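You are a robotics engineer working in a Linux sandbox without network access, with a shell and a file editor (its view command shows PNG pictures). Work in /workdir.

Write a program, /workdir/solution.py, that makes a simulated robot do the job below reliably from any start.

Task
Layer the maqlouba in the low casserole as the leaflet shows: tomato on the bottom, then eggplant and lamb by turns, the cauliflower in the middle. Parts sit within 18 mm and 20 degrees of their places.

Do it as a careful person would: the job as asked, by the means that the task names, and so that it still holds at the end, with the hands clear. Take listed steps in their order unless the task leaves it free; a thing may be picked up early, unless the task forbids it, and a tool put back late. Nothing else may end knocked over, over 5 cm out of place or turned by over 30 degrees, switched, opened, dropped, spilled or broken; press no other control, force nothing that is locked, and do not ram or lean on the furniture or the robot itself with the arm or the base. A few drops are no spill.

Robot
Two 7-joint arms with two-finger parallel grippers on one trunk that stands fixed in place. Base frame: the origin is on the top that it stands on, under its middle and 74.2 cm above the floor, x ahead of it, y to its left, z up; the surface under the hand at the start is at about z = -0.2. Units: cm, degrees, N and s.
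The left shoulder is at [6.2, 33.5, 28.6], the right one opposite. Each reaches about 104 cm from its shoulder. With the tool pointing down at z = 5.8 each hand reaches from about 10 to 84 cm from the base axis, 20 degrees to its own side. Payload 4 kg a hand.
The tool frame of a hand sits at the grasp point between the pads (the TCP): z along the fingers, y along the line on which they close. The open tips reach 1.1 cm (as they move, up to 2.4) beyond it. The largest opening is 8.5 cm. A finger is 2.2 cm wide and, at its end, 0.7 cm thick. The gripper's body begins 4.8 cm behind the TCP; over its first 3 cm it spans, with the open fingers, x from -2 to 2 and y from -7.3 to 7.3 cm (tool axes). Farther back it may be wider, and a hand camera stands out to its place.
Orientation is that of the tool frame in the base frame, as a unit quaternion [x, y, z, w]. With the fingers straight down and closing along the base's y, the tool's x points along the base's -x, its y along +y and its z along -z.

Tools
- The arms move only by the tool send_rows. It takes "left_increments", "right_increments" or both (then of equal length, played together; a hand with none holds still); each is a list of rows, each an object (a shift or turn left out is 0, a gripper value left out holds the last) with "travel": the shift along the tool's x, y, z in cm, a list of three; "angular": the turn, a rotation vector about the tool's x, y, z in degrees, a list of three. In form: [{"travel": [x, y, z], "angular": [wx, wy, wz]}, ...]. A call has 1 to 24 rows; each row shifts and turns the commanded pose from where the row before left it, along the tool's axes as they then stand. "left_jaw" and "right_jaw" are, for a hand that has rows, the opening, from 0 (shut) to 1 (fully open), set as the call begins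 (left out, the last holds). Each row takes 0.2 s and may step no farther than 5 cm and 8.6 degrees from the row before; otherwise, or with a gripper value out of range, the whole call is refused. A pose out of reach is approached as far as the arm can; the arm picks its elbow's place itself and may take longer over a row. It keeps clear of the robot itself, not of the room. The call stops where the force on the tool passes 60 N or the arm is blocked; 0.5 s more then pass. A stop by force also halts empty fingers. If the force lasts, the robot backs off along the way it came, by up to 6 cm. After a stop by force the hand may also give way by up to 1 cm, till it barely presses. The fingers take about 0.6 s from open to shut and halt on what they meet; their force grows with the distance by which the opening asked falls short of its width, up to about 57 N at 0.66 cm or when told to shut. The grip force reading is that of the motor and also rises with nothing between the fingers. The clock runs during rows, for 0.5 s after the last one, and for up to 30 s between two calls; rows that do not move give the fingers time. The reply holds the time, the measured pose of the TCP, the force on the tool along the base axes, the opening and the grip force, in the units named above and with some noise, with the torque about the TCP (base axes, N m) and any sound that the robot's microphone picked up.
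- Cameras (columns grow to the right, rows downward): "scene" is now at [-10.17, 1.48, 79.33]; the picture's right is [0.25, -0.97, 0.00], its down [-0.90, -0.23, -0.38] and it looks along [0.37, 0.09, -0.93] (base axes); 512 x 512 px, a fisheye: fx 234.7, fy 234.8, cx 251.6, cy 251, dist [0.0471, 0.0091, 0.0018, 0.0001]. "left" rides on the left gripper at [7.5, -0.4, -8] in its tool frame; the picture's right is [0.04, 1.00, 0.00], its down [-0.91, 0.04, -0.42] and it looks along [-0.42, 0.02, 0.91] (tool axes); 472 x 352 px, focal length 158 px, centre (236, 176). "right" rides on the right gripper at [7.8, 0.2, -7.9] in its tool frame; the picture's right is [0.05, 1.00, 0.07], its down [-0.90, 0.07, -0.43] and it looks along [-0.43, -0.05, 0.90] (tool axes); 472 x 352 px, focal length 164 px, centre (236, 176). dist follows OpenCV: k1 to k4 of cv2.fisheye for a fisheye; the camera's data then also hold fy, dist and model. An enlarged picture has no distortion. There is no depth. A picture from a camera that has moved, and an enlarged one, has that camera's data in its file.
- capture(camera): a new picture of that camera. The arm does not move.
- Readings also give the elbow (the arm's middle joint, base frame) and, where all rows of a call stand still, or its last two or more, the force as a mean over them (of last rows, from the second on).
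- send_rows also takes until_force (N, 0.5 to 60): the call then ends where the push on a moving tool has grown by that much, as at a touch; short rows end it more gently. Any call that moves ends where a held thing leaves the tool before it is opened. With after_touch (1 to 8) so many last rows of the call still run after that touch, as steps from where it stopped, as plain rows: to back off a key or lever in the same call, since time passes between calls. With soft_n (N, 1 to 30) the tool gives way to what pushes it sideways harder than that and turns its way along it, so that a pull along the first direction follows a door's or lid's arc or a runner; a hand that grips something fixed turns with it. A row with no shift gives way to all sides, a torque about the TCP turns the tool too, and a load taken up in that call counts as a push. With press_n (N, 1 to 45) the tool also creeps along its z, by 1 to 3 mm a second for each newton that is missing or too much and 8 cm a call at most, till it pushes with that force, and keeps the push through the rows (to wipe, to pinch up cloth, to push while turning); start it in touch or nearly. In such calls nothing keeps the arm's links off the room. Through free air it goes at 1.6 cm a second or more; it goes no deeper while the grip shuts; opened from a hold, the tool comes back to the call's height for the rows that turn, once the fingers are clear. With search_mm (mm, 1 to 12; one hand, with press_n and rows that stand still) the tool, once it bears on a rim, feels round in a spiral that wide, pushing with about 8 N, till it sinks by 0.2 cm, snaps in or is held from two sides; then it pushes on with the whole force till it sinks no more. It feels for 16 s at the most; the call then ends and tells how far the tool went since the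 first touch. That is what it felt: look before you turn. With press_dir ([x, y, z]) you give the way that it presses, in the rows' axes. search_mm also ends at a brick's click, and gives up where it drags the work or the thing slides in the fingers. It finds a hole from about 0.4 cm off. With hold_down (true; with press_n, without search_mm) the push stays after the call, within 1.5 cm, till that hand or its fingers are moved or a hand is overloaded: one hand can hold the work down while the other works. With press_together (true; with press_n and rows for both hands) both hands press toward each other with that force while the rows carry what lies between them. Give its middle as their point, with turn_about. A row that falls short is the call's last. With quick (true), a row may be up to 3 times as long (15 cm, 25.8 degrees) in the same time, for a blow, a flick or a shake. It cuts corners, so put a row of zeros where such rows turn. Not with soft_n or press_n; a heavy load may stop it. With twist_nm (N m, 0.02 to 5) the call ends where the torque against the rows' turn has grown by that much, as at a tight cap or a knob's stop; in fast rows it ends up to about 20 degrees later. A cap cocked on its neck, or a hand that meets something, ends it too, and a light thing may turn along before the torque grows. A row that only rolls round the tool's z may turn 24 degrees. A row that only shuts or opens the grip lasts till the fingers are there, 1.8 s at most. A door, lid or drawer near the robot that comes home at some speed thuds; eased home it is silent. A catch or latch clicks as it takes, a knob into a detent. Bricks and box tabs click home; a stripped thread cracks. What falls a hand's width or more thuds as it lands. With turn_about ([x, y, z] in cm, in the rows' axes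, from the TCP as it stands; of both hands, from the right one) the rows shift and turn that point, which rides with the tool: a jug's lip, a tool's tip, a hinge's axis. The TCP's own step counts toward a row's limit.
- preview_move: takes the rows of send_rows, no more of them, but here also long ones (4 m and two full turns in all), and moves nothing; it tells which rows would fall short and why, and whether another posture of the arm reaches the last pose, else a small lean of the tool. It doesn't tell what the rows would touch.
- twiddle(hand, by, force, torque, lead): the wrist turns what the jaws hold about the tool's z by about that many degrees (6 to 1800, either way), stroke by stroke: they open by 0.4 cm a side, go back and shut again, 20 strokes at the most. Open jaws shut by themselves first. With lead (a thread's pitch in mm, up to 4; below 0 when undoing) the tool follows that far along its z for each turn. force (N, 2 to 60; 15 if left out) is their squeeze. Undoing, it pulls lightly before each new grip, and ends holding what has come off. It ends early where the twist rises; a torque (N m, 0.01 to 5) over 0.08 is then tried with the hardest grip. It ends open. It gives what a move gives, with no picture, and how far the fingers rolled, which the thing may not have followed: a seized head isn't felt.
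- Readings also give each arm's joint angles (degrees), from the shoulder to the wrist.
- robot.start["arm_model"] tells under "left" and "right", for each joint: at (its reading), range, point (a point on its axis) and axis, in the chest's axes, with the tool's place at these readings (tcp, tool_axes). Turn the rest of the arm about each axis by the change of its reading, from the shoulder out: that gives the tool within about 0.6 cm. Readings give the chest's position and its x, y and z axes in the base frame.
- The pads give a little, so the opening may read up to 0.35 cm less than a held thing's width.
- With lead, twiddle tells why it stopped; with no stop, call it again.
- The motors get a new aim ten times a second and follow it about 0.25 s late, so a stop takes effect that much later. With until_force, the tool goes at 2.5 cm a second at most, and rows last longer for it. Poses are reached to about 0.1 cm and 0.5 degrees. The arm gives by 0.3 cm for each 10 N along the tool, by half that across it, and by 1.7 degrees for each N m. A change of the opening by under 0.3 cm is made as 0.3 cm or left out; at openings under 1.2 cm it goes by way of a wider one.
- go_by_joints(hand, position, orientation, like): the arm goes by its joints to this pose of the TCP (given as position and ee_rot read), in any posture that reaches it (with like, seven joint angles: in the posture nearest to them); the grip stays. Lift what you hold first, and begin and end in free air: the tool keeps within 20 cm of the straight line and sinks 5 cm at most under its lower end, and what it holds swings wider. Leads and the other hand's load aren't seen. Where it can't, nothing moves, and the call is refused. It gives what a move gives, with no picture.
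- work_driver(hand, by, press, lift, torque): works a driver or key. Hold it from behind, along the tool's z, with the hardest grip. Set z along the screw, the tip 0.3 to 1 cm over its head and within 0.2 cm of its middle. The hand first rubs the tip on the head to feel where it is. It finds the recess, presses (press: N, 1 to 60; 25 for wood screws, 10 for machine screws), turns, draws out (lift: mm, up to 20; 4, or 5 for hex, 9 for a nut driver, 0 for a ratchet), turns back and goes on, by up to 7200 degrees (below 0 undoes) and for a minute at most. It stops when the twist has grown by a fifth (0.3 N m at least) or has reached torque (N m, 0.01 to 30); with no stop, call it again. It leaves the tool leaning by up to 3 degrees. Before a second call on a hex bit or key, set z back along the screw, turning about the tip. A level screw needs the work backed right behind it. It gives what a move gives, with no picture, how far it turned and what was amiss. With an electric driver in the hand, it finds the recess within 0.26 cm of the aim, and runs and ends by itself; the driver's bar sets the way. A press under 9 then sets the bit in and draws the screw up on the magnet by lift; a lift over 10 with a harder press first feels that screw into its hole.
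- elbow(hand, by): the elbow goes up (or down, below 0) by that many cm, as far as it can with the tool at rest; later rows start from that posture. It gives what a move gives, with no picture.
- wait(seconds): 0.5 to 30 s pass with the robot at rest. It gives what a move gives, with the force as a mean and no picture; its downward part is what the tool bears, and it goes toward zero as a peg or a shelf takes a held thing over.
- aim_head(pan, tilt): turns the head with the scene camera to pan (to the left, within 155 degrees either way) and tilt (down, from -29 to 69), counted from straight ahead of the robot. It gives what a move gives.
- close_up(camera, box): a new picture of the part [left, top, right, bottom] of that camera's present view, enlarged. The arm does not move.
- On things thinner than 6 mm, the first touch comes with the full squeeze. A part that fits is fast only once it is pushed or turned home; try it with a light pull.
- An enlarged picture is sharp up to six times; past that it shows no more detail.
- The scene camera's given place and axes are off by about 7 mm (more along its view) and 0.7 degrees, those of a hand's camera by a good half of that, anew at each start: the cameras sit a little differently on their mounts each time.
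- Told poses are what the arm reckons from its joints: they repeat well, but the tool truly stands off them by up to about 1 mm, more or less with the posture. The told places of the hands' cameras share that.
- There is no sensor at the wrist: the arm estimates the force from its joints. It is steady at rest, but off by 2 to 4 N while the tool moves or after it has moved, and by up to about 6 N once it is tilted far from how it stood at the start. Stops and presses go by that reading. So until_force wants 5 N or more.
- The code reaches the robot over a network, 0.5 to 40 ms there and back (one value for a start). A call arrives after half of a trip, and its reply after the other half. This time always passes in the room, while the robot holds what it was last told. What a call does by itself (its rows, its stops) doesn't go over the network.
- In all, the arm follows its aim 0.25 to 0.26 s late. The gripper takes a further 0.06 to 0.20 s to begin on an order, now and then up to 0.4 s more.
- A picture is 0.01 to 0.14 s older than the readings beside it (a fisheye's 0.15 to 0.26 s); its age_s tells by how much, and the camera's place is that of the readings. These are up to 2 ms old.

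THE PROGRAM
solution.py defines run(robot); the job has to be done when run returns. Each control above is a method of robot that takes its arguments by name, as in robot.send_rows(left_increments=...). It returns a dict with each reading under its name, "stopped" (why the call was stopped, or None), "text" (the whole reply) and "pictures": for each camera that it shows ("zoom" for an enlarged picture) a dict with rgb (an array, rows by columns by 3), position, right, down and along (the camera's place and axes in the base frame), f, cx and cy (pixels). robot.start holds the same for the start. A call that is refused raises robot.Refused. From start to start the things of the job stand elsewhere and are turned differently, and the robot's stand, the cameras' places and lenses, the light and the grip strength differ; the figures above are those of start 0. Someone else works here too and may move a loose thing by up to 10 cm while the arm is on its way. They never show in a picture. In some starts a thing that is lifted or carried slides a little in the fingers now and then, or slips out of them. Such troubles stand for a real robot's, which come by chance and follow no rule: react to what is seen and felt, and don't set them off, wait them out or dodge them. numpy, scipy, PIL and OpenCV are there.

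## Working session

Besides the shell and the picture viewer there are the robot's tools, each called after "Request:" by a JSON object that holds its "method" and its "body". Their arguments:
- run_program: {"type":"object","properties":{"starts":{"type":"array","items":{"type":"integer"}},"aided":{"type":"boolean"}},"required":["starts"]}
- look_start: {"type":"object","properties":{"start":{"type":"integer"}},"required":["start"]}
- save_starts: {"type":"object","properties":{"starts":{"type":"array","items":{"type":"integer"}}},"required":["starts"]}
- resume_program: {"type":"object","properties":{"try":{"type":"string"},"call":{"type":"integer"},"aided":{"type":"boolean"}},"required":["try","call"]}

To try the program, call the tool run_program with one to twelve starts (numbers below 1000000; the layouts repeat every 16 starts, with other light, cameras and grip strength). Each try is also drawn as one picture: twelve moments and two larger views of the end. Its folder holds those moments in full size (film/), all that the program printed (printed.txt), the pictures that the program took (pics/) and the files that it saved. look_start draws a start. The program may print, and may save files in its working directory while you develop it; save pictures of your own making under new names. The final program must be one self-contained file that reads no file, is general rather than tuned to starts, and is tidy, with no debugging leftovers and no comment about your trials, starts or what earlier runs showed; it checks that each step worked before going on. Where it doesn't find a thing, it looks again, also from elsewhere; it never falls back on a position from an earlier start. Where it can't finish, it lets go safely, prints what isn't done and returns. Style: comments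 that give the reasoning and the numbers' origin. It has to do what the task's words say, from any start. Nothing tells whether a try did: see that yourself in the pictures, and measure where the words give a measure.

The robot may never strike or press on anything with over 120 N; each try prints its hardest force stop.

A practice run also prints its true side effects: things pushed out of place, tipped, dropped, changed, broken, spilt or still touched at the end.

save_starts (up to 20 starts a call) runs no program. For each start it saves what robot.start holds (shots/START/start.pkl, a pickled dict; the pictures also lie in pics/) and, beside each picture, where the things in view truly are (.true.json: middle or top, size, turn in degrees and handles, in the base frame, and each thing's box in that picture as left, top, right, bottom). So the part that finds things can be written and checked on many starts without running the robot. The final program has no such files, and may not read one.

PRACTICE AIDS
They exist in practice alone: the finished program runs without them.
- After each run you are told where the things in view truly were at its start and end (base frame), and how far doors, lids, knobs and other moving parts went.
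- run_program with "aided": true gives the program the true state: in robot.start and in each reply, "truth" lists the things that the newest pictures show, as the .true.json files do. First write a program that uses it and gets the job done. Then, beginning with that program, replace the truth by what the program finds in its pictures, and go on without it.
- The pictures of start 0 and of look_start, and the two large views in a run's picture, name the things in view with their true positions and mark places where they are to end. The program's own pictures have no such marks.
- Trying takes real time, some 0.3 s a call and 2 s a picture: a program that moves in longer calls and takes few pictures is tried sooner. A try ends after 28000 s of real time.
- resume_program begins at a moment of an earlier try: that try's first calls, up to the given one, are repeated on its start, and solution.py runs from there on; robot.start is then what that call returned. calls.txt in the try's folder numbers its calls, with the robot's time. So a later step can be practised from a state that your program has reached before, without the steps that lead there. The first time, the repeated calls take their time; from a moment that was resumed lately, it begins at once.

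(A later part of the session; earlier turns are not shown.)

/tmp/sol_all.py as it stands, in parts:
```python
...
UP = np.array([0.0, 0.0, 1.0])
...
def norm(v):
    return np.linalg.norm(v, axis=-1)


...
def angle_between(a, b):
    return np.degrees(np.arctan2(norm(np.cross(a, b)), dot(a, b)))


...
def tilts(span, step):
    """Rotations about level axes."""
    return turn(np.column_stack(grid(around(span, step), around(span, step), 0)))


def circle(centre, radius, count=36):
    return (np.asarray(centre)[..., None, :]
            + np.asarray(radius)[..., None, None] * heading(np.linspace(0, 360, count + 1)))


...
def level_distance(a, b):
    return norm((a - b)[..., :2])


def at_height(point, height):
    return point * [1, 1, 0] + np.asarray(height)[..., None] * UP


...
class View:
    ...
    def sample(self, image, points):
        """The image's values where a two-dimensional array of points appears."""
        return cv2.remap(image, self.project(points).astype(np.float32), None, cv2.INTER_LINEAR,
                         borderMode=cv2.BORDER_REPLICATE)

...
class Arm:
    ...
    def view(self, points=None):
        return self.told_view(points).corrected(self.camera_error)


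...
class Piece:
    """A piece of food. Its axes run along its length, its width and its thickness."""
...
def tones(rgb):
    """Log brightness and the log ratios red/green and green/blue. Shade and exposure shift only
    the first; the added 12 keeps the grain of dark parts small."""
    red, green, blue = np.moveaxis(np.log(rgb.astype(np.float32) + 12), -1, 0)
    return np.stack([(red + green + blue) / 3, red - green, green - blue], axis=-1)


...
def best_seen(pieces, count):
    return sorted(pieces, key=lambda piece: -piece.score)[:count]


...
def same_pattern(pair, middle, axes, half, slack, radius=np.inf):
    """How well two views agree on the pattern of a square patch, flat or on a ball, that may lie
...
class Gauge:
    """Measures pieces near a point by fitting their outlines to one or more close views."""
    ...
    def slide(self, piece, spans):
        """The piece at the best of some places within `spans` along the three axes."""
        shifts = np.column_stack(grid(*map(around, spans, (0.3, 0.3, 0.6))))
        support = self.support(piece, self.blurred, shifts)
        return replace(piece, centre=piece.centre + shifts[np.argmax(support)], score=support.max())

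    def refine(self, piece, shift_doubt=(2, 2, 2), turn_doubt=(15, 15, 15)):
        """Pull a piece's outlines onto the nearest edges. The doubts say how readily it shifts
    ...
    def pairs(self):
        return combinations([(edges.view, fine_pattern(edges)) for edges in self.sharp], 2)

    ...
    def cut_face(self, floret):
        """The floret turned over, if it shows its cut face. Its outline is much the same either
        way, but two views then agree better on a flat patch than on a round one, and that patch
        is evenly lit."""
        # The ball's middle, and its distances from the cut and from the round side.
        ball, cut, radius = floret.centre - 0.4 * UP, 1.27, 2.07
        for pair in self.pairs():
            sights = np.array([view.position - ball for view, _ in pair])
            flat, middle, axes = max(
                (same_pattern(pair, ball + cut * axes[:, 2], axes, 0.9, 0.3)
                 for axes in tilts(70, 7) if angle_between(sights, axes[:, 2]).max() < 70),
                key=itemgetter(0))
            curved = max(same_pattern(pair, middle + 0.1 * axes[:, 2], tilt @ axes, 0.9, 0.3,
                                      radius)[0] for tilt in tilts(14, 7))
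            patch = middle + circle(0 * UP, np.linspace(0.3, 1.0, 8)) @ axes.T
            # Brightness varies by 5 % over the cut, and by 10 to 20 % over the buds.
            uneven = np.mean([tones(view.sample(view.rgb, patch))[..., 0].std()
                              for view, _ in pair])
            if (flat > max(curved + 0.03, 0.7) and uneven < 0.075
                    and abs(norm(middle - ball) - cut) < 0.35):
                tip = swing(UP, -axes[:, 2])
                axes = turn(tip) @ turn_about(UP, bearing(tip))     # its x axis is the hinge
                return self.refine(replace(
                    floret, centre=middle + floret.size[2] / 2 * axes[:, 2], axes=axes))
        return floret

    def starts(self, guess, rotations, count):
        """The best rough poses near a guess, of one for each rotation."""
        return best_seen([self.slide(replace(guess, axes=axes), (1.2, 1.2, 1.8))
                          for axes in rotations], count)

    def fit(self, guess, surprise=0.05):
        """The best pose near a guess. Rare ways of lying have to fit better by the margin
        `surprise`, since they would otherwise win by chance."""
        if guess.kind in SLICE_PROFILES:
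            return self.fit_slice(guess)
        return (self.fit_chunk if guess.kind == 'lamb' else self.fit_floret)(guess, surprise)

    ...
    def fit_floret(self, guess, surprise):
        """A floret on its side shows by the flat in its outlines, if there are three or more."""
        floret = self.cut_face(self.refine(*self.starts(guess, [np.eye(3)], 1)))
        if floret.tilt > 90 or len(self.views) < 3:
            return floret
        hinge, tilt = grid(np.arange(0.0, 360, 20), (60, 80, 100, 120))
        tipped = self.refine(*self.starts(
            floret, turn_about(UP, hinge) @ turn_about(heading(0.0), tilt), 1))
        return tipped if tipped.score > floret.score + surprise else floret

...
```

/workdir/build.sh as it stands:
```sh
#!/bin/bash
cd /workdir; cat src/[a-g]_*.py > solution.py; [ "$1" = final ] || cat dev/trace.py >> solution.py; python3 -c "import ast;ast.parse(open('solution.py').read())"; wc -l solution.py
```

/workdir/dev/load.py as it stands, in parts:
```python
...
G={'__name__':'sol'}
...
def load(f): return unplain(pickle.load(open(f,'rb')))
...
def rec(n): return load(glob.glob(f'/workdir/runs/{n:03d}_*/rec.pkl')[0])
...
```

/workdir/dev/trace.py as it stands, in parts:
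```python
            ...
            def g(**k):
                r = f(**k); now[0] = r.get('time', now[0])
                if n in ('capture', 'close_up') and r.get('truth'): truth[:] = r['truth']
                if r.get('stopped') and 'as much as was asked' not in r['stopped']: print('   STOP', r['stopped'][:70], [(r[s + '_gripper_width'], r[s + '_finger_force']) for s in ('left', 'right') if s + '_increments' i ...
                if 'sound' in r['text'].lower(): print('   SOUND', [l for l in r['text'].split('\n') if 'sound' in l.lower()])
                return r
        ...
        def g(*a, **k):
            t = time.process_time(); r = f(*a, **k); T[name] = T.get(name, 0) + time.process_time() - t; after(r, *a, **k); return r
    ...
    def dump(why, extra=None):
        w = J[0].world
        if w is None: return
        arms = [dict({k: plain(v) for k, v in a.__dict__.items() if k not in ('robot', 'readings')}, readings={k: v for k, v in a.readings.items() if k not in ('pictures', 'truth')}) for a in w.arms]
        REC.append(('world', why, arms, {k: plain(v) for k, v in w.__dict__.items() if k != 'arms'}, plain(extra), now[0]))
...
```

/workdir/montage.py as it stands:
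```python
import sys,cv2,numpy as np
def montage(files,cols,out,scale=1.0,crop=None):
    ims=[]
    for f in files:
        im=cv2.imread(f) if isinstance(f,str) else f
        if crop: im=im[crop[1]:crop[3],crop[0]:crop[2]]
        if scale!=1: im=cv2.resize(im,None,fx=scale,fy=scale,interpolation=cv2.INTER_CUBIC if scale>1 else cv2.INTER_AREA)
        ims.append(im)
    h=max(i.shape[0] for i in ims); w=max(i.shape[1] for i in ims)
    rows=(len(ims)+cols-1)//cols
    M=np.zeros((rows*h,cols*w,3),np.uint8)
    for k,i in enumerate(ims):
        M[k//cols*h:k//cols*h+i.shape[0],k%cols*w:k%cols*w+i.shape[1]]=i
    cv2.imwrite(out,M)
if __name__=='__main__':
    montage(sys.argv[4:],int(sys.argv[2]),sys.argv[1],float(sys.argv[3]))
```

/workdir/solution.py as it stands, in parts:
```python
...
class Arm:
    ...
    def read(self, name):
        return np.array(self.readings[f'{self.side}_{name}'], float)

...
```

View /workdir/v/a.png

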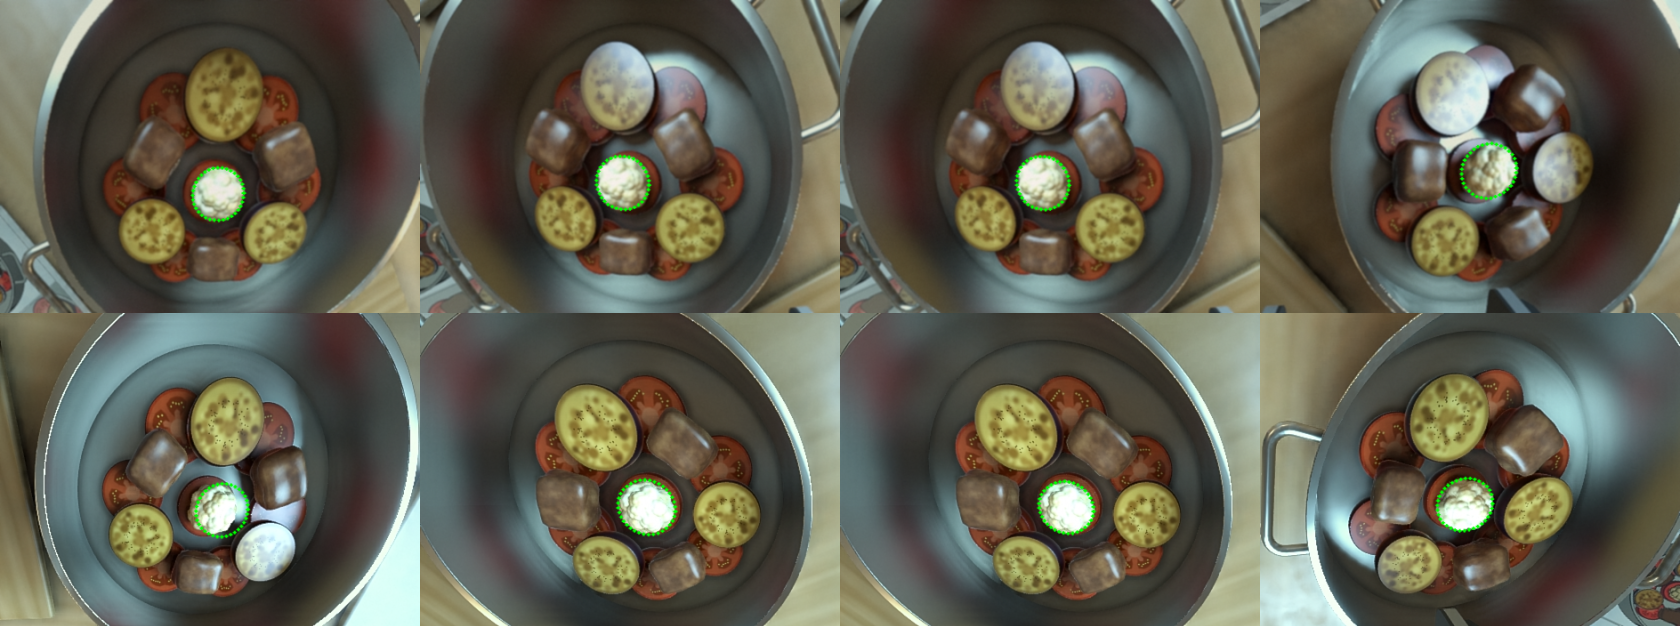

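```bash
cd /workdir && cat > dev/t_flo12.py <<'E'
import os; os.environ['OMP_NUM_THREADS']=os.environ['OPENBLAS_NUM_THREADS']='1'
import sys; sys.path.insert(0,'/workdir/dev')
from load import *
cv2.setNumThreads(1)
def stats(g,floret):
    ball, cut, radius = floret.centre - 0.4 * UP, 1.27, 2.07
    out=[]
    for pair in g.pairs():
        sights = np.array([view.position - ball for view, _ in pair])
        flat, middle, axes = max((same_pattern(pair, ball + cut * axes[:, 2], axes, 0.9, 0.3) for axes in tilts(70, 7) if angle_between(sights, axes[:, 2]).max() < 70), key=itemgetter(0))
        curved = max(same_pattern(pair, middle + 0.1 * axes[:, 2], tilt @ axes, 0.9, 0.3, radius)[0] for tilt in tilts(14, 7))
        patch = middle + circle(0 * UP, np.linspace(0.3, 1.0, 8)) @ axes.T
        uneven = np.mean([tones(view.sample(view.rgb, patch))[..., 0].std() for view, _ in pair])
        sat=[(view.sample(view.rgb, patch).max(axis=-1)>248).mean() for view,_ in pair]
        out.append((flat,curved,uneven,norm(middle-ball)-cut,angle_between(axes[:,2],UP),*sat))
    return out
def cases(d):
    if d=='flo': return [(f[0],f[1],f[2],f[3]) for f in load('dev/flo.pkl') if f[2]['tilt']>20]
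    C=[]
    for i,r in enumerate(load(d+'/rec.pkl')):
        if r[0]=='inspect':
            T=[t for t in r[2] if t['name'].startswith('caul') and level_distance(np.array(t['centre']),r[1][1].centre)<3]
            if not T and r[1][2] is not None and r[1][2].kind=='cauliflower': T=[dict(centre=r[1][2].centre,tilt=-1)]
            if T: C.append((d[5:]+f' i{i}',r[1][0],T[0],r[1][3]))
        if r[0]=='review':
            c=[p for p in r[1][3][0] if p.kind=='cauliflower']
            if c:
                T=[t for t in r[2] if t['name'].startswith('caul')] or [dict(centre=c[0].centre,tilt=-1)]
                C.append((d[5:]+f' r{i}',r[1][1],T[0],r[1][4]))
    return C
def one(d):
    out=[]
    for n,views,t,pot in cases(d):
        c=np.array(t['centre']); g=Gauge(views,c); p=Piece('cauliflower',pot.scale,c)
        up=g.refine(g.slide(p,(1.2,1.2,1.8)))
        out.append((n,t['tilt'],stats(g,up)))
    return out
from multiprocessing import Pool
D=['flo']+[d for d in sorted(glob.glob('runs/04[3-9]*')+glob.glob('runs/05*')) if os.path.exists(d+'/rec.pkl')]
with Pool(2) as P: R=sum(P.map(one,D,1),[])
pickle.dump(R,open('/tmp/flo12.pkl','wb'))
print(len(R))
for n,t,S in sorted(R,key=lambda r:-r[1]):
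    for s in S:
        if t>100 or (s[0]>s[1]+0.0 and s[0]>.65 and s[2]<.09 and abs(s[3])<.4): print(n,t,'flat%.2f curved%.2f un%.3f d%.2f tilt%.0f sat %.2f %.2f'%s)
E
timeout 560 python dev/t_flo12.py
```

```text
152
045_start103 i107 160 flat0.86 curved0.78 un0.053 d0.18 tilt22 sat 0.00 0.00
045_start103 i107 160 flat0.91 curved0.87 un0.055 d0.17 tilt21 sat 0.00 0.00
045_start103 i107 160 flat0.89 curved0.82 un0.056 d0.17 tilt21 sat 0.00 0.00
045_start103 i107 160 flat0.89 curved0.81 un0.053 d0.11 tilt21 sat 0.00 0.00
045_start103 i107 160 flat0.81 curved0.64 un0.052 d0.19 tilt22 sat 0.00 0.00
045_start103 i107 160 flat0.87 curved0.76 un0.052 d0.21 tilt22 sat 0.00 0.00
024_start6 158 flat0.94 curved0.86 un0.049 d0.02 tilt21 sat 0.00 0.00
024_start6 158 flat0.85 curved0.79 un0.051 d0.08 tilt21 sat 0.00 0.00
024_start6 158 flat0.79 curved0.69 un0.052 d0.08 tilt21 sat 0.00 0.00
024_start6 158 flat0.93 curved0.76 un0.050 d0.11 tilt20 sat 0.00 0.00
024_start6 158 flat0.87 curved0.76 un0.048 d0.07 tilt20 sat 0.00 0.00
024_start6 158 flat0.76 curved0.59 un0.048 d0.13 tilt20 sat 0.00 0.00
043_start109 i112 158 flat0.90 curved0.86 un0.050 d0.12 tilt22 sat 0.00 0.00
043_start109 i114 158 flat0.91 curved0.90 un0.058 d0.06 tilt22 sat 0.00 0.00
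043_start109 i116 158 flat0.85 curved0.77 un0.054 d0.09 tilt22 sat 0.00 0.00
043_start112 i105 158 flat0.86 curved0.80 un0.064 d0.30 tilt20 sat 0.00 0.00
043_start112 i109 158 flat0.93 curved0.86 un0.056 d0.15 tilt20 sat 0.00 0.00
043_start112 i113 158 flat0.90 curved0.82 un0.049 d0.14 tilt22 sat 0.00 0.00
043_start112 i116 158 flat0.93 curved0.85 un0.055 d0.10 tilt25 sat 0.00 0.00
043_start112 i119 158 flat0.93 curved0.86 un0.055 d0.05 tilt25 sat 0.00 0.00
044_start109 i110 158 flat0.72 curved0.65 un0.139 d0.04 tilt20 sat 0.00 0.00
044_start109 i110 158 flat0.72 curved0.71 un0.132 d0.00 tilt20 sat 0.00 0.00
044_start109 i110 158 flat0.76 curved0.73 un0.140 d0.06 tilt30 sat 0.00 0.00
044_start109 i110 158 flat0.67 curved0.57 un0.133 d0.05 tilt20 sat 0.00 0.00
044_start109 i110 158 flat0.76 curved0.75 un0.120 d0.50 tilt49 sat 0.00 0.00
044_start109 i110 158 flat0.67 curved0.59 un0.142 d0.05 tilt20 sat 0.00 0.00
044_start109 r115 158 flat0.87 curved0.80 un0.052 d-0.03 tilt28 sat 0.00 0.00
044_start109 r116 158 flat0.88 curved0.80 un0.052 d-0.03 tilt28 sat 0.00 0.00
044_start109 r116 158 flat0.89 curved0.81 un0.050 d0.05 tilt21 sat 0.00 0.00
044_start109 r116 158 flat0.85 curved0.77 un0.052 d-0.03 tilt28 sat 0.00 0.00
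044_start109 i121 158 flat0.92 curved0.84 un0.053 d0.12 tilt22 sat 0.00 0.00
044_start109 i121 158 flat0.91 curved0.88 un0.053 d0.05 tilt22 sat 0.00 0.00
044_start109 i121 158 flat0.84 curved0.73 un0.053 d0.10 tilt22 sat 0.00 0.00
044_start109 i121 158 flat0.87 curved0.82 un0.055 d0.09 tilt22 sat 0.00 0.00
044_start109 i121 158 flat0.82 curved0.64 un0.055 d0.08 tilt22 sat 0.00 0.00
044_start109 i121 158 flat0.85 curved0.70 un0.054 d0.06 tilt22 sat 0.00 0.00
044_start109 i126 158 flat0.79 curved0.71 un0.055 d0.10 tilt22 sat 0.00 0.00
044_start109 i126 158 flat0.78 curved0.74 un0.052 d0.07 tilt25 sat 0.00 0.00
044_start109 i126 158 flat0.85 curved0.82 un0.050 d0.04 tilt25 sat 0.00 0.00
044_start109 i126 158 flat0.82 curved0.75 un0.055 d0.14 tilt25 sat 0.00 0.00
044_start109 i126 158 flat0.79 curved0.66 un0.053 d0.05 tilt25 sat 0.00 0.00
044_start109 i126 158 flat0.86 curved0.82 un0.052 d-0.04 tilt25 sat 0.00 0.00
044_start109 i129 158 flat0.93 curved0.87 un0.052 d0.09 tilt25 sat 0.00 0.00
044_start109 i129 158 flat0.92 curved0.88 un0.054 d0.00 tilt25 sat 0.00 0.00
044_start109 i129 158 flat0.93 curved0.91 un0.052 d0.07 tilt25 sat 0.00 0.00
044_start109 i129 158 flat0.89 curved0.79 un0.055 d0.05 tilt25 sat 0.00 0.00
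044_start109 i129 158 flat0.94 curved0.87 un0.053 d0.13 tilt25 sat 0.00 0.00
044_start109 i129 158 flat0.89 curved0.78 un0.052 d0.04 tilt25 sat 0.00 0.00
044_start109 i133 158 flat0.94 curved0.84 un0.059 d0.12 tilt21 sat 0.00 0.00
044_start109 i133 158 flat0.96 curved0.86 un0.060 d0.11 tilt21 sat 0.00 0.00
044_start109 i133 158 flat0.90 curved0.84 un0.061 d0.19 tilt21 sat 0.00 0.00
044_start109 i133 158 flat0.95 curved0.89 un0.059 d0.00 tilt21 sat 0.00 0.00
044_start109 i133 158 flat0.84 curved0.75 un0.059 d0.13 tilt21 sat 0.00 0.00
044_start109 i133 158 flat0.87 curved0.69 un0.060 d0.16 tilt21 sat 0.00 0.00
044_start109 i137 158 flat0.95 curved0.83 un0.051 d0.17 tilt21 sat 0.00 0.13
044_start109 i137 158 flat0.97 curved0.88 un0.054 d0.11 tilt21 sat 0.00 0.00
044_start109 i137 158 flat0.95 curved0.90 un0.047 d0.13 tilt21 sat 0.00 0.15
044_start109 i137 158 flat0.95 curved0.76 un0.054 d0.15 tilt21 sat 0.14 0.00
044_start109 i137 158 flat0.93 curved0.79 un0.048 d0.13 tilt21 sat 0.15 0.12
044_start109 i137 158 flat0.90 curved0.71 un0.048 d0.12 tilt21 sat 0.00 0.14
044_start109 i141 158 flat0.89 curved0.77 un0.053 d0.14 tilt21 sat 0.00 0.00
044_start109 i141 158 flat0.86 curved0.68 un0.053 d0.13 tilt21 sat 0.00 0.00
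044_start109 i141 158 flat0.96 curved0.93 un0.054 d0.09 tilt21 sat 0.00 0.00
044_start109 i141 158 flat0.88 curved0.76 un0.053 d0.13 tilt21 sat 0.00 0.00
044_start109 i141 158 flat0.90 curved0.74 un0.054 d0.12 tilt21 sat 0.00 0.00
044_start109 i141 158 flat0.86 curved0.64 un0.052 d0.13 tilt21 sat 0.00 0.00
045_start103 i111 158 flat0.93 curved0.88 un0.053 d0.10 tilt22 sat 0.00 0.00
045_start103 i111 158 flat0.92 curved0.84 un0.057 d0.15 tilt22 sat 0.00 0.00
045_start103 i111 158 flat0.94 curved0.90 un0.052 d0.10 tilt22 sat 0.00 0.00
045_start103 i111 158 flat0.88 curved0.78 un0.057 d0.10 tilt22 sat 0.00 0.00
045_start103 i111 158 flat0.93 curved0.89 un0.052 d0.09 tilt22 sat 0.00 0.00
045_start103 i111 158 flat0.86 curved0.74 un0.055 d0.13 tilt22 sat 0.00 0.00
045_start103 i115 158 flat0.94 curved0.87 un0.054 d0.16 tilt22 sat 0.00 0.00
045_start103 i115 158 flat0.89 curved0.78 un0.062 d0.14 tilt21 sat 0.00 0.00
045_start103 i115 158 flat0.94 curved0.88 un0.056 d0.14 tilt21 sat 0.00 0.00
045_start103 i115 158 flat0.87 curved0.70 un0.058 d0.16 tilt21 sat 0.00 0.00
045_start103 i115 158 flat0.94 curved0.89 un0.053 d0.13 tilt21 sat 0.00 0.00
045_start103 i115 158 flat0.86 curved0.69 un0.059 d0.12 tilt21 sat 0.00 0.00
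045_start103 i117 158 flat0.89 curved0.79 un0.054 d0.20 tilt22 sat 0.00 0.00
045_start103 i117 158 flat0.94 curved0.85 un0.056 d0.17 tilt21 sat 0.00 0.00
045_start103 i117 158 flat0.86 curved0.79 un0.055 d0.19 tilt22 sat 0.00 0.00
045_start103 i117 158 flat0.91 curved0.81 un0.051 d0.11 tilt22 sat 0.00 0.00
045_start103 i117 158 flat0.91 curved0.80 un0.052 d0.24 tilt21 sat 0.00 0.00
045_start103 i117 158 flat0.83 curved0.61 un0.050 d0.18 tilt22 sat 0.00 0.00
045_start103 i122 158 flat0.89 curved0.75 un0.057 d0.08 tilt22 sat 0.00 0.00
045_start103 i122 158 flat0.90 curved0.82 un0.054 d0.16 tilt22 sat 0.00 0.00
045_start103 i122 158 flat0.88 curved0.81 un0.057 d0.14 tilt21 sat 0.00 0.00
045_start103 i122 158 flat0.92 curved0.85 un0.049 d0.05 tilt22 sat 0.00 0.00
045_start103 i122 158 flat0.89 curved0.70 un0.053 d0.13 tilt21 sat 0.00 0.00
045_start103 i122 158 flat0.90 curved0.70 un0.052 d0.15 tilt21 sat 0.00 0.00
045_start103 i127 158 flat0.86 curved0.76 un0.057 d0.11 tilt22 sat 0.00 0.00
045_start103 i127 158 flat0.76 curved0.68 un0.060 d0.14 tilt25 sat 0.00 0.00
045_start103 i127 158 flat0.92 curved0.87 un0.053 d0.19 tilt25 sat 0.00 0.00
045_start103 i127 158 flat0.90 curved0.86 un0.052 d0.12 tilt25 sat 0.00 0.00
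045_start103 i127 158 flat0.81 curved0.71 un0.046 d0.18 tilt22 sat 0.00 0.00
045_start103 i127 158 flat0.71 curved0.57 un0.051 d0.19 tilt22 sat 0.00 0.00
045_start112 r90 158 flat0.90 curved0.85 un0.050 d0.04 tilt25 sat 0.00 0.32
045_start112 r91 158 flat0.90 curved0.84 un0.049 d0.11 tilt22 sat 0.00 0.31
045_start112 r91 158 flat0.91 curved0.87 un0.049 d-0.01 tilt22 sat 0.00 0.00
045_start112 r91 158 flat0.87 curved0.77 un0.049 d0.10 tilt22 sat 0.32 0.00
045_start112 i95 158 flat0.87 curved0.76 un0.036 d0.04 tilt22 sat 0.32 0.76
045_start112 i95 158 flat0.91 curved0.86 un0.043 d0.16 tilt22 sat 0.31 0.51
045_start112 i95 158 flat0.96 curved0.92 un0.045 d0.05 tilt21 sat 0.31 0.00
045_start112 i95 158 flat0.90 curved0.74 un0.036 d0.08 tilt22 sat 0.76 0.53
045_start112 i95 158 flat0.85 curved0.75 un0.040 d0.12 tilt22 sat 0.75 0.00
045_start112 i95 158 flat0.87 curved0.75 un0.045 d0.11 tilt22 sat 0.53 0.00
024_start5 152 flat0.84 curved0.75 un0.046 d0.24 tilt28 sat 0.00 0.00
024_start5 152 flat0.93 curved0.84 un0.045 d0.12 tilt29 sat 0.00 0.00
024_start5 152 flat0.86 curved0.78 un0.050 d0.22 tilt28 sat 0.00 0.00
024_start6 142 flat0.80 curved0.71 un0.054 d0.25 tilt36 sat 0.00 0.00
024_start6 142 flat0.97 curved0.91 un0.051 d0.20 tilt36 sat 0.00 0.00
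024_start6 142 flat0.83 curved0.72 un0.051 d0.25 tilt36 sat 0.00 0.00
043_start109 i120 142 flat0.49 curved0.59 un0.052 d0.30 tilt28 sat 0.00 0.00
043_start109 r125 142 flat0.84 curved0.84 un0.131 d0.19 tilt28 sat 0.00 0.01
045_start111 i106 142 flat0.89 curved0.81 un0.048 d0.29 tilt38 sat 0.00 0.00
045_start111 i106 142 flat0.90 curved0.87 un0.049 d0.21 tilt38 sat 0.00 0.00
045_start111 i106 142 flat0.92 curved0.91 un0.045 d0.20 tilt36 sat 0.00 0.00
045_start111 i106 142 flat0.88 curved0.78 un0.054 d0.29 tilt38 sat 0.00 0.00
045_start111 i106 142 flat0.91 curved0.83 un0.065 d0.29 tilt36 sat 0.00 0.00
045_start111 i106 142 flat0.88 curved0.78 un0.054 d0.21 tilt36 sat 0.00 0.00
045_start111 i110 142 flat0.91 curved0.83 un0.046 d0.20 tilt38 sat 0.00 0.00
045_start111 i110 142 flat0.74 curved0.58 un0.047 d0.21 tilt41 sat 0.00 0.00
045_start111 i110 142 flat0.89 curved0.81 un0.047 d0.23 tilt38 sat 0.00 0.00
045_start111 i110 142 flat0.81 curved0.68 un0.047 d0.21 tilt41 sat 0.00 0.00
045_start111 i110 142 flat0.90 curved0.82 un0.045 d0.29 tilt38 sat 0.00 0.00
045_start111 i110 142 flat0.48 curved0.53 un0.053 d0.17 tilt45 sat 0.00 0.00
024_start6 133 flat0.78 curved0.60 un0.053 d0.00 tilt53 sat 0.00 0.00
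024_start6 133 flat0.96 curved0.92 un0.054 d0.00 tilt47 sat 0.00 0.00
024_start6 133 flat0.80 curved0.68 un0.054 d-0.02 tilt53 sat 0.00 0.00
024_start5 128 flat0.88 curved0.79 un0.057 d0.09 tilt51 sat 0.00 0.00
024_start5 128 flat0.41 curved0.60 un0.118 d0.25 tilt42 sat 0.00 0.00
024_start5 128 flat0.62 curved0.65 un0.166 d0.46 tilt41 sat 0.00 0.00
043_start112 i122 124 flat0.69 curved0.80 un0.103 d0.42 tilt44 sat 0.00 0.00
043_start112 i132 124 flat0.55 curved0.78 un0.327 d0.41 tilt10 sat 0.00 0.00
043_start112 i135 124 flat0.86 curved0.86 un0.138 d0.49 tilt28 sat 0.00 0.00
043_start112 r141 124 flat0.45 curved0.54 un0.194 d-0.12 tilt70 sat 0.46 0.07
045_start112 r107 124 flat0.64 curved0.59 un0.042 d0.15 tilt53 sat 0.77 0.07
045_start112 i99 112 flat0.70 curved0.80 un0.169 d0.64 tilt25 sat 0.03 0.10
045_start112 i99 112 flat0.84 curved0.75 un0.057 d0.39 tilt66 sat 0.00 0.01
045_start112 i99 112 flat0.62 curved0.80 un0.180 d0.71 tilt16 sat 0.09 0.02
045_start112 i99 112 flat0.41 curved0.39 un0.147 d0.31 tilt21 sat 0.34 0.30
045_start112 i99 112 flat0.88 curved0.92 un0.188 d0.66 tilt14 sat 0.13 0.02
045_start112 i99 112 flat0.52 curved0.44 un0.139 d-0.40 tilt25 sat 0.41 0.00
045_start112 i102 112 flat0.73 curved0.69 un0.164 d0.56 tilt21 sat 0.23 0.09
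045_start112 i102 112 flat0.85 curved0.84 un0.177 d0.53 tilt22 sat 0.19 0.00
045_start112 i102 112 flat0.95 curved0.94 un0.196 d0.63 tilt22 sat 0.17 0.17
045_start112 i102 112 flat0.76 curved0.83 un0.148 d0.41 tilt16 sat 0.18 0.09
045_start112 i102 112 flat0.55 curved0.64 un0.163 d0.39 tilt25 sat 0.11 0.22
045_start112 i102 112 flat0.76 curved0.73 un0.175 d0.48 tilt22 sat 0.04 0.22
045_start48 i114 0 flat0.80 curved0.76 un0.087 d0.38 tilt16 sat 0.00 0.00
045_start48 r119 0 flat0.83 curved0.82 un0.064 d0.38 tilt21 sat 0.00 0.00
049_start128 i117 0 flat0.82 curved0.75 un0.085 d0.38 tilt25 sat 0.00 0.00
049_start128 r123 0 flat0.86 curved0.83 un0.058 d0.32 tilt16 sat 0.00 0.00
049_start128 r124 0 flat0.86 curved0.83 un0.058 d0.32 tilt16 sat 0.00 0.00
049_start144 i106 0 flat0.84 curved0.81 un0.085 d0.38 tilt16 sat 0.24 0.78
049_start144 i110 0 flat0.85 curved0.83 un0.085 d0.36 tilt14 sat 0.71 0.66
046_start128 r94 -1 flat0.80 curved0.76 un0.071 d0.36 tilt20 sat 0.00 0.00
```

```bash
cd /workdir && python - <<'E'
import sys; sys.path.insert(0,'dev'); from ed import *
sub('e', """            # Brightness varies by 5 % over the cut, and by 10 to 20 % over the buds.
""", """            # Brightness varies by 5 % over the cut, and by 10 to 20 % over the buds. These may be
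            # bleached to an even white, but they stand over 0.3 cm farther out.
""")
sub('e', "abs(norm(middle - ball) - cut) < 0.35", "abs(norm(middle - ball) - cut) < 0.26")
sub('e', """        floret = self.cut_face(self.refine(*self.starts(guess, [np.eye(3)], 1)))
""", """        upright = [replace(guess, axes=np.eye(3)), *self.starts(guess, [np.eye(3)], 1)]
        floret = self.cut_face(*best_seen(map(self.refine, upright), 1))
""")
E
cat > dev/t_flo13.py <<'E'
import os; os.environ['OMP_NUM_THREADS']=os.environ['OPENBLAS_NUM_THREADS']='1'
import sys; sys.path.insert(0,'/workdir/dev')
from load import *
cv2.setNumThreads(1)
def one(d):
    out=[]
    for i,r in enumerate(load(d+'/rec.pkl')):
        if r[0]=='inspect':
            T=[t for t in r[2] if t['name'].startswith('caul') and level_distance(np.array(t['centre']),r[1][1].centre)<3]
            if not T: continue
            views,g,old,pot=r[1]; guess=Piece('cauliflower',pot.scale,at_height(np.array(T[0]['centre'])+[.3,-.2,0],pot.table+2)); s=.05; G=Gauge(views,guess.centre)
        elif r[0]=='review':
            e,views,m,res,pot=r[1]; T=[t for t in r[2] if t['name'].startswith('caul')]
            c=[p for p in e if p.kind=='cauliflower' and not p.fallen]
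            if not c or not T: continue
            guess=c[0]; s=.12; G=Gauge(views,pot.floor+2*UP)
        else: continue
        f=G.fit(guess,s); out.append((d[5:]+f' {r[0][0]}{i} n{len(views)}',T[0]['tilt'],round(f.tilt),(f.centre-T[0]['centre']).round(2),round(f.score,2)))
    return out
from multiprocessing import Pool
D=[d for d in sorted(glob.glob('runs/04[3-589]*')+glob.glob('runs/05*')) if os.path.exists(d+'/rec.pkl')]
with Pool(2) as P: R=sum(P.map(one,D,1),[])
print(len(R),sum(r[1]>20 for r in R))
for r in R:
    if abs(r[1]-r[2])>20 or norm(r[3])>.45: print(*r)
E
timeout 570 python dev/t_flo13.py
```

```text
115 41
043_start109 i114 n2 158 0 [-0.   -0.07  0.67] 0.59
043_start109 i120 n2 142 0 [-0.17  0.03  0.29] 0.41
043_start109 r125 n2 142 0 [0.15 0.11 0.65] 0.61
043_start111 i125 n2 96 0 [-0.04 -0.39  0.44] 0.36
043_start111 i131 n2 96 0 [-0.03 -0.41  0.39] 0.37
043_start111 i146 n2 96 0 [-0.03 -0.06 -0.14] 0.37
043_start111 i156 n2 96 0 [-0.03 -0.37  0.55] 0.35
043_start112 i105 n2 158 0 [-0.01  0.07  0.6 ] 0.47
043_start112 i122 n2 124 0 [ 0.09 -0.07  0.55] 0.3
043_start112 i132 n2 124 0 [ 0.1  -0.31  0.7 ] 0.37
043_start112 i135 n2 124 0 [ 0.13 -0.32  0.87] 0.41
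043_start112 r141 n2 124 0 [0.   0.14 0.48] 0.36
044_start109 i110 n4 158 0 [ 0.15 -0.05  0.71] 0.57
044_start111 r130 n2 78 0 [-13.43  -7.07   1.18] 0.39
044_start112 r112 n2 39 0 [ -9.98 -16.99   1.16] 0.37
045_start112 r107 n2 124 0 [-0.19  0.    0.57] 0.41
```

```bash
cd /workdir && ./build.sh final && awk 'length>100' solution.py; python - <<'E'
import ast,re
s=open('solution.py').read(); t=ast.parse(s)
names=set()
for n in ast.walk(t):
    if isinstance(n,(ast.FunctionDef,ast.ClassDef)): names.add(n.name)
    elif isinstance(n,ast.Name) and isinstance(n.ctx,ast.Store): names.add(n.id)
    elif isinstance(n,ast.alias): names.add((n.asname or n.name))
    elif isinstance(n,ast.Attribute) and isinstance(n.ctx,ast.Store): names.add(n.attr)
print([n for n in names if len(re.findall(r'\b'+n+r'\b',s))<2])
for f in ast.walk(t):
    if isinstance(f,ast.FunctionDef):
        st={n.id for n in ast.walk(f) if isinstance(n,ast.Name) and isinstance(n.ctx,ast.Store)}|{a.arg for a in f.args.args}
        ld={n.id for n in ast.walk(f) if isinstance(n,ast.Name) and isinstance(n.ctx,ast.Load)}
        u=st-ld-{'_','self'}
        if u: print(f.name,u)
print(re.findall(r'.*(?:truth|pickle|open\(|trial|start \d).*',s))
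E
cp -r src /tmp/src_051; cp solution.py /tmp/solution_final_051.py
```

```text
2053 solution.py
[]
[]
```

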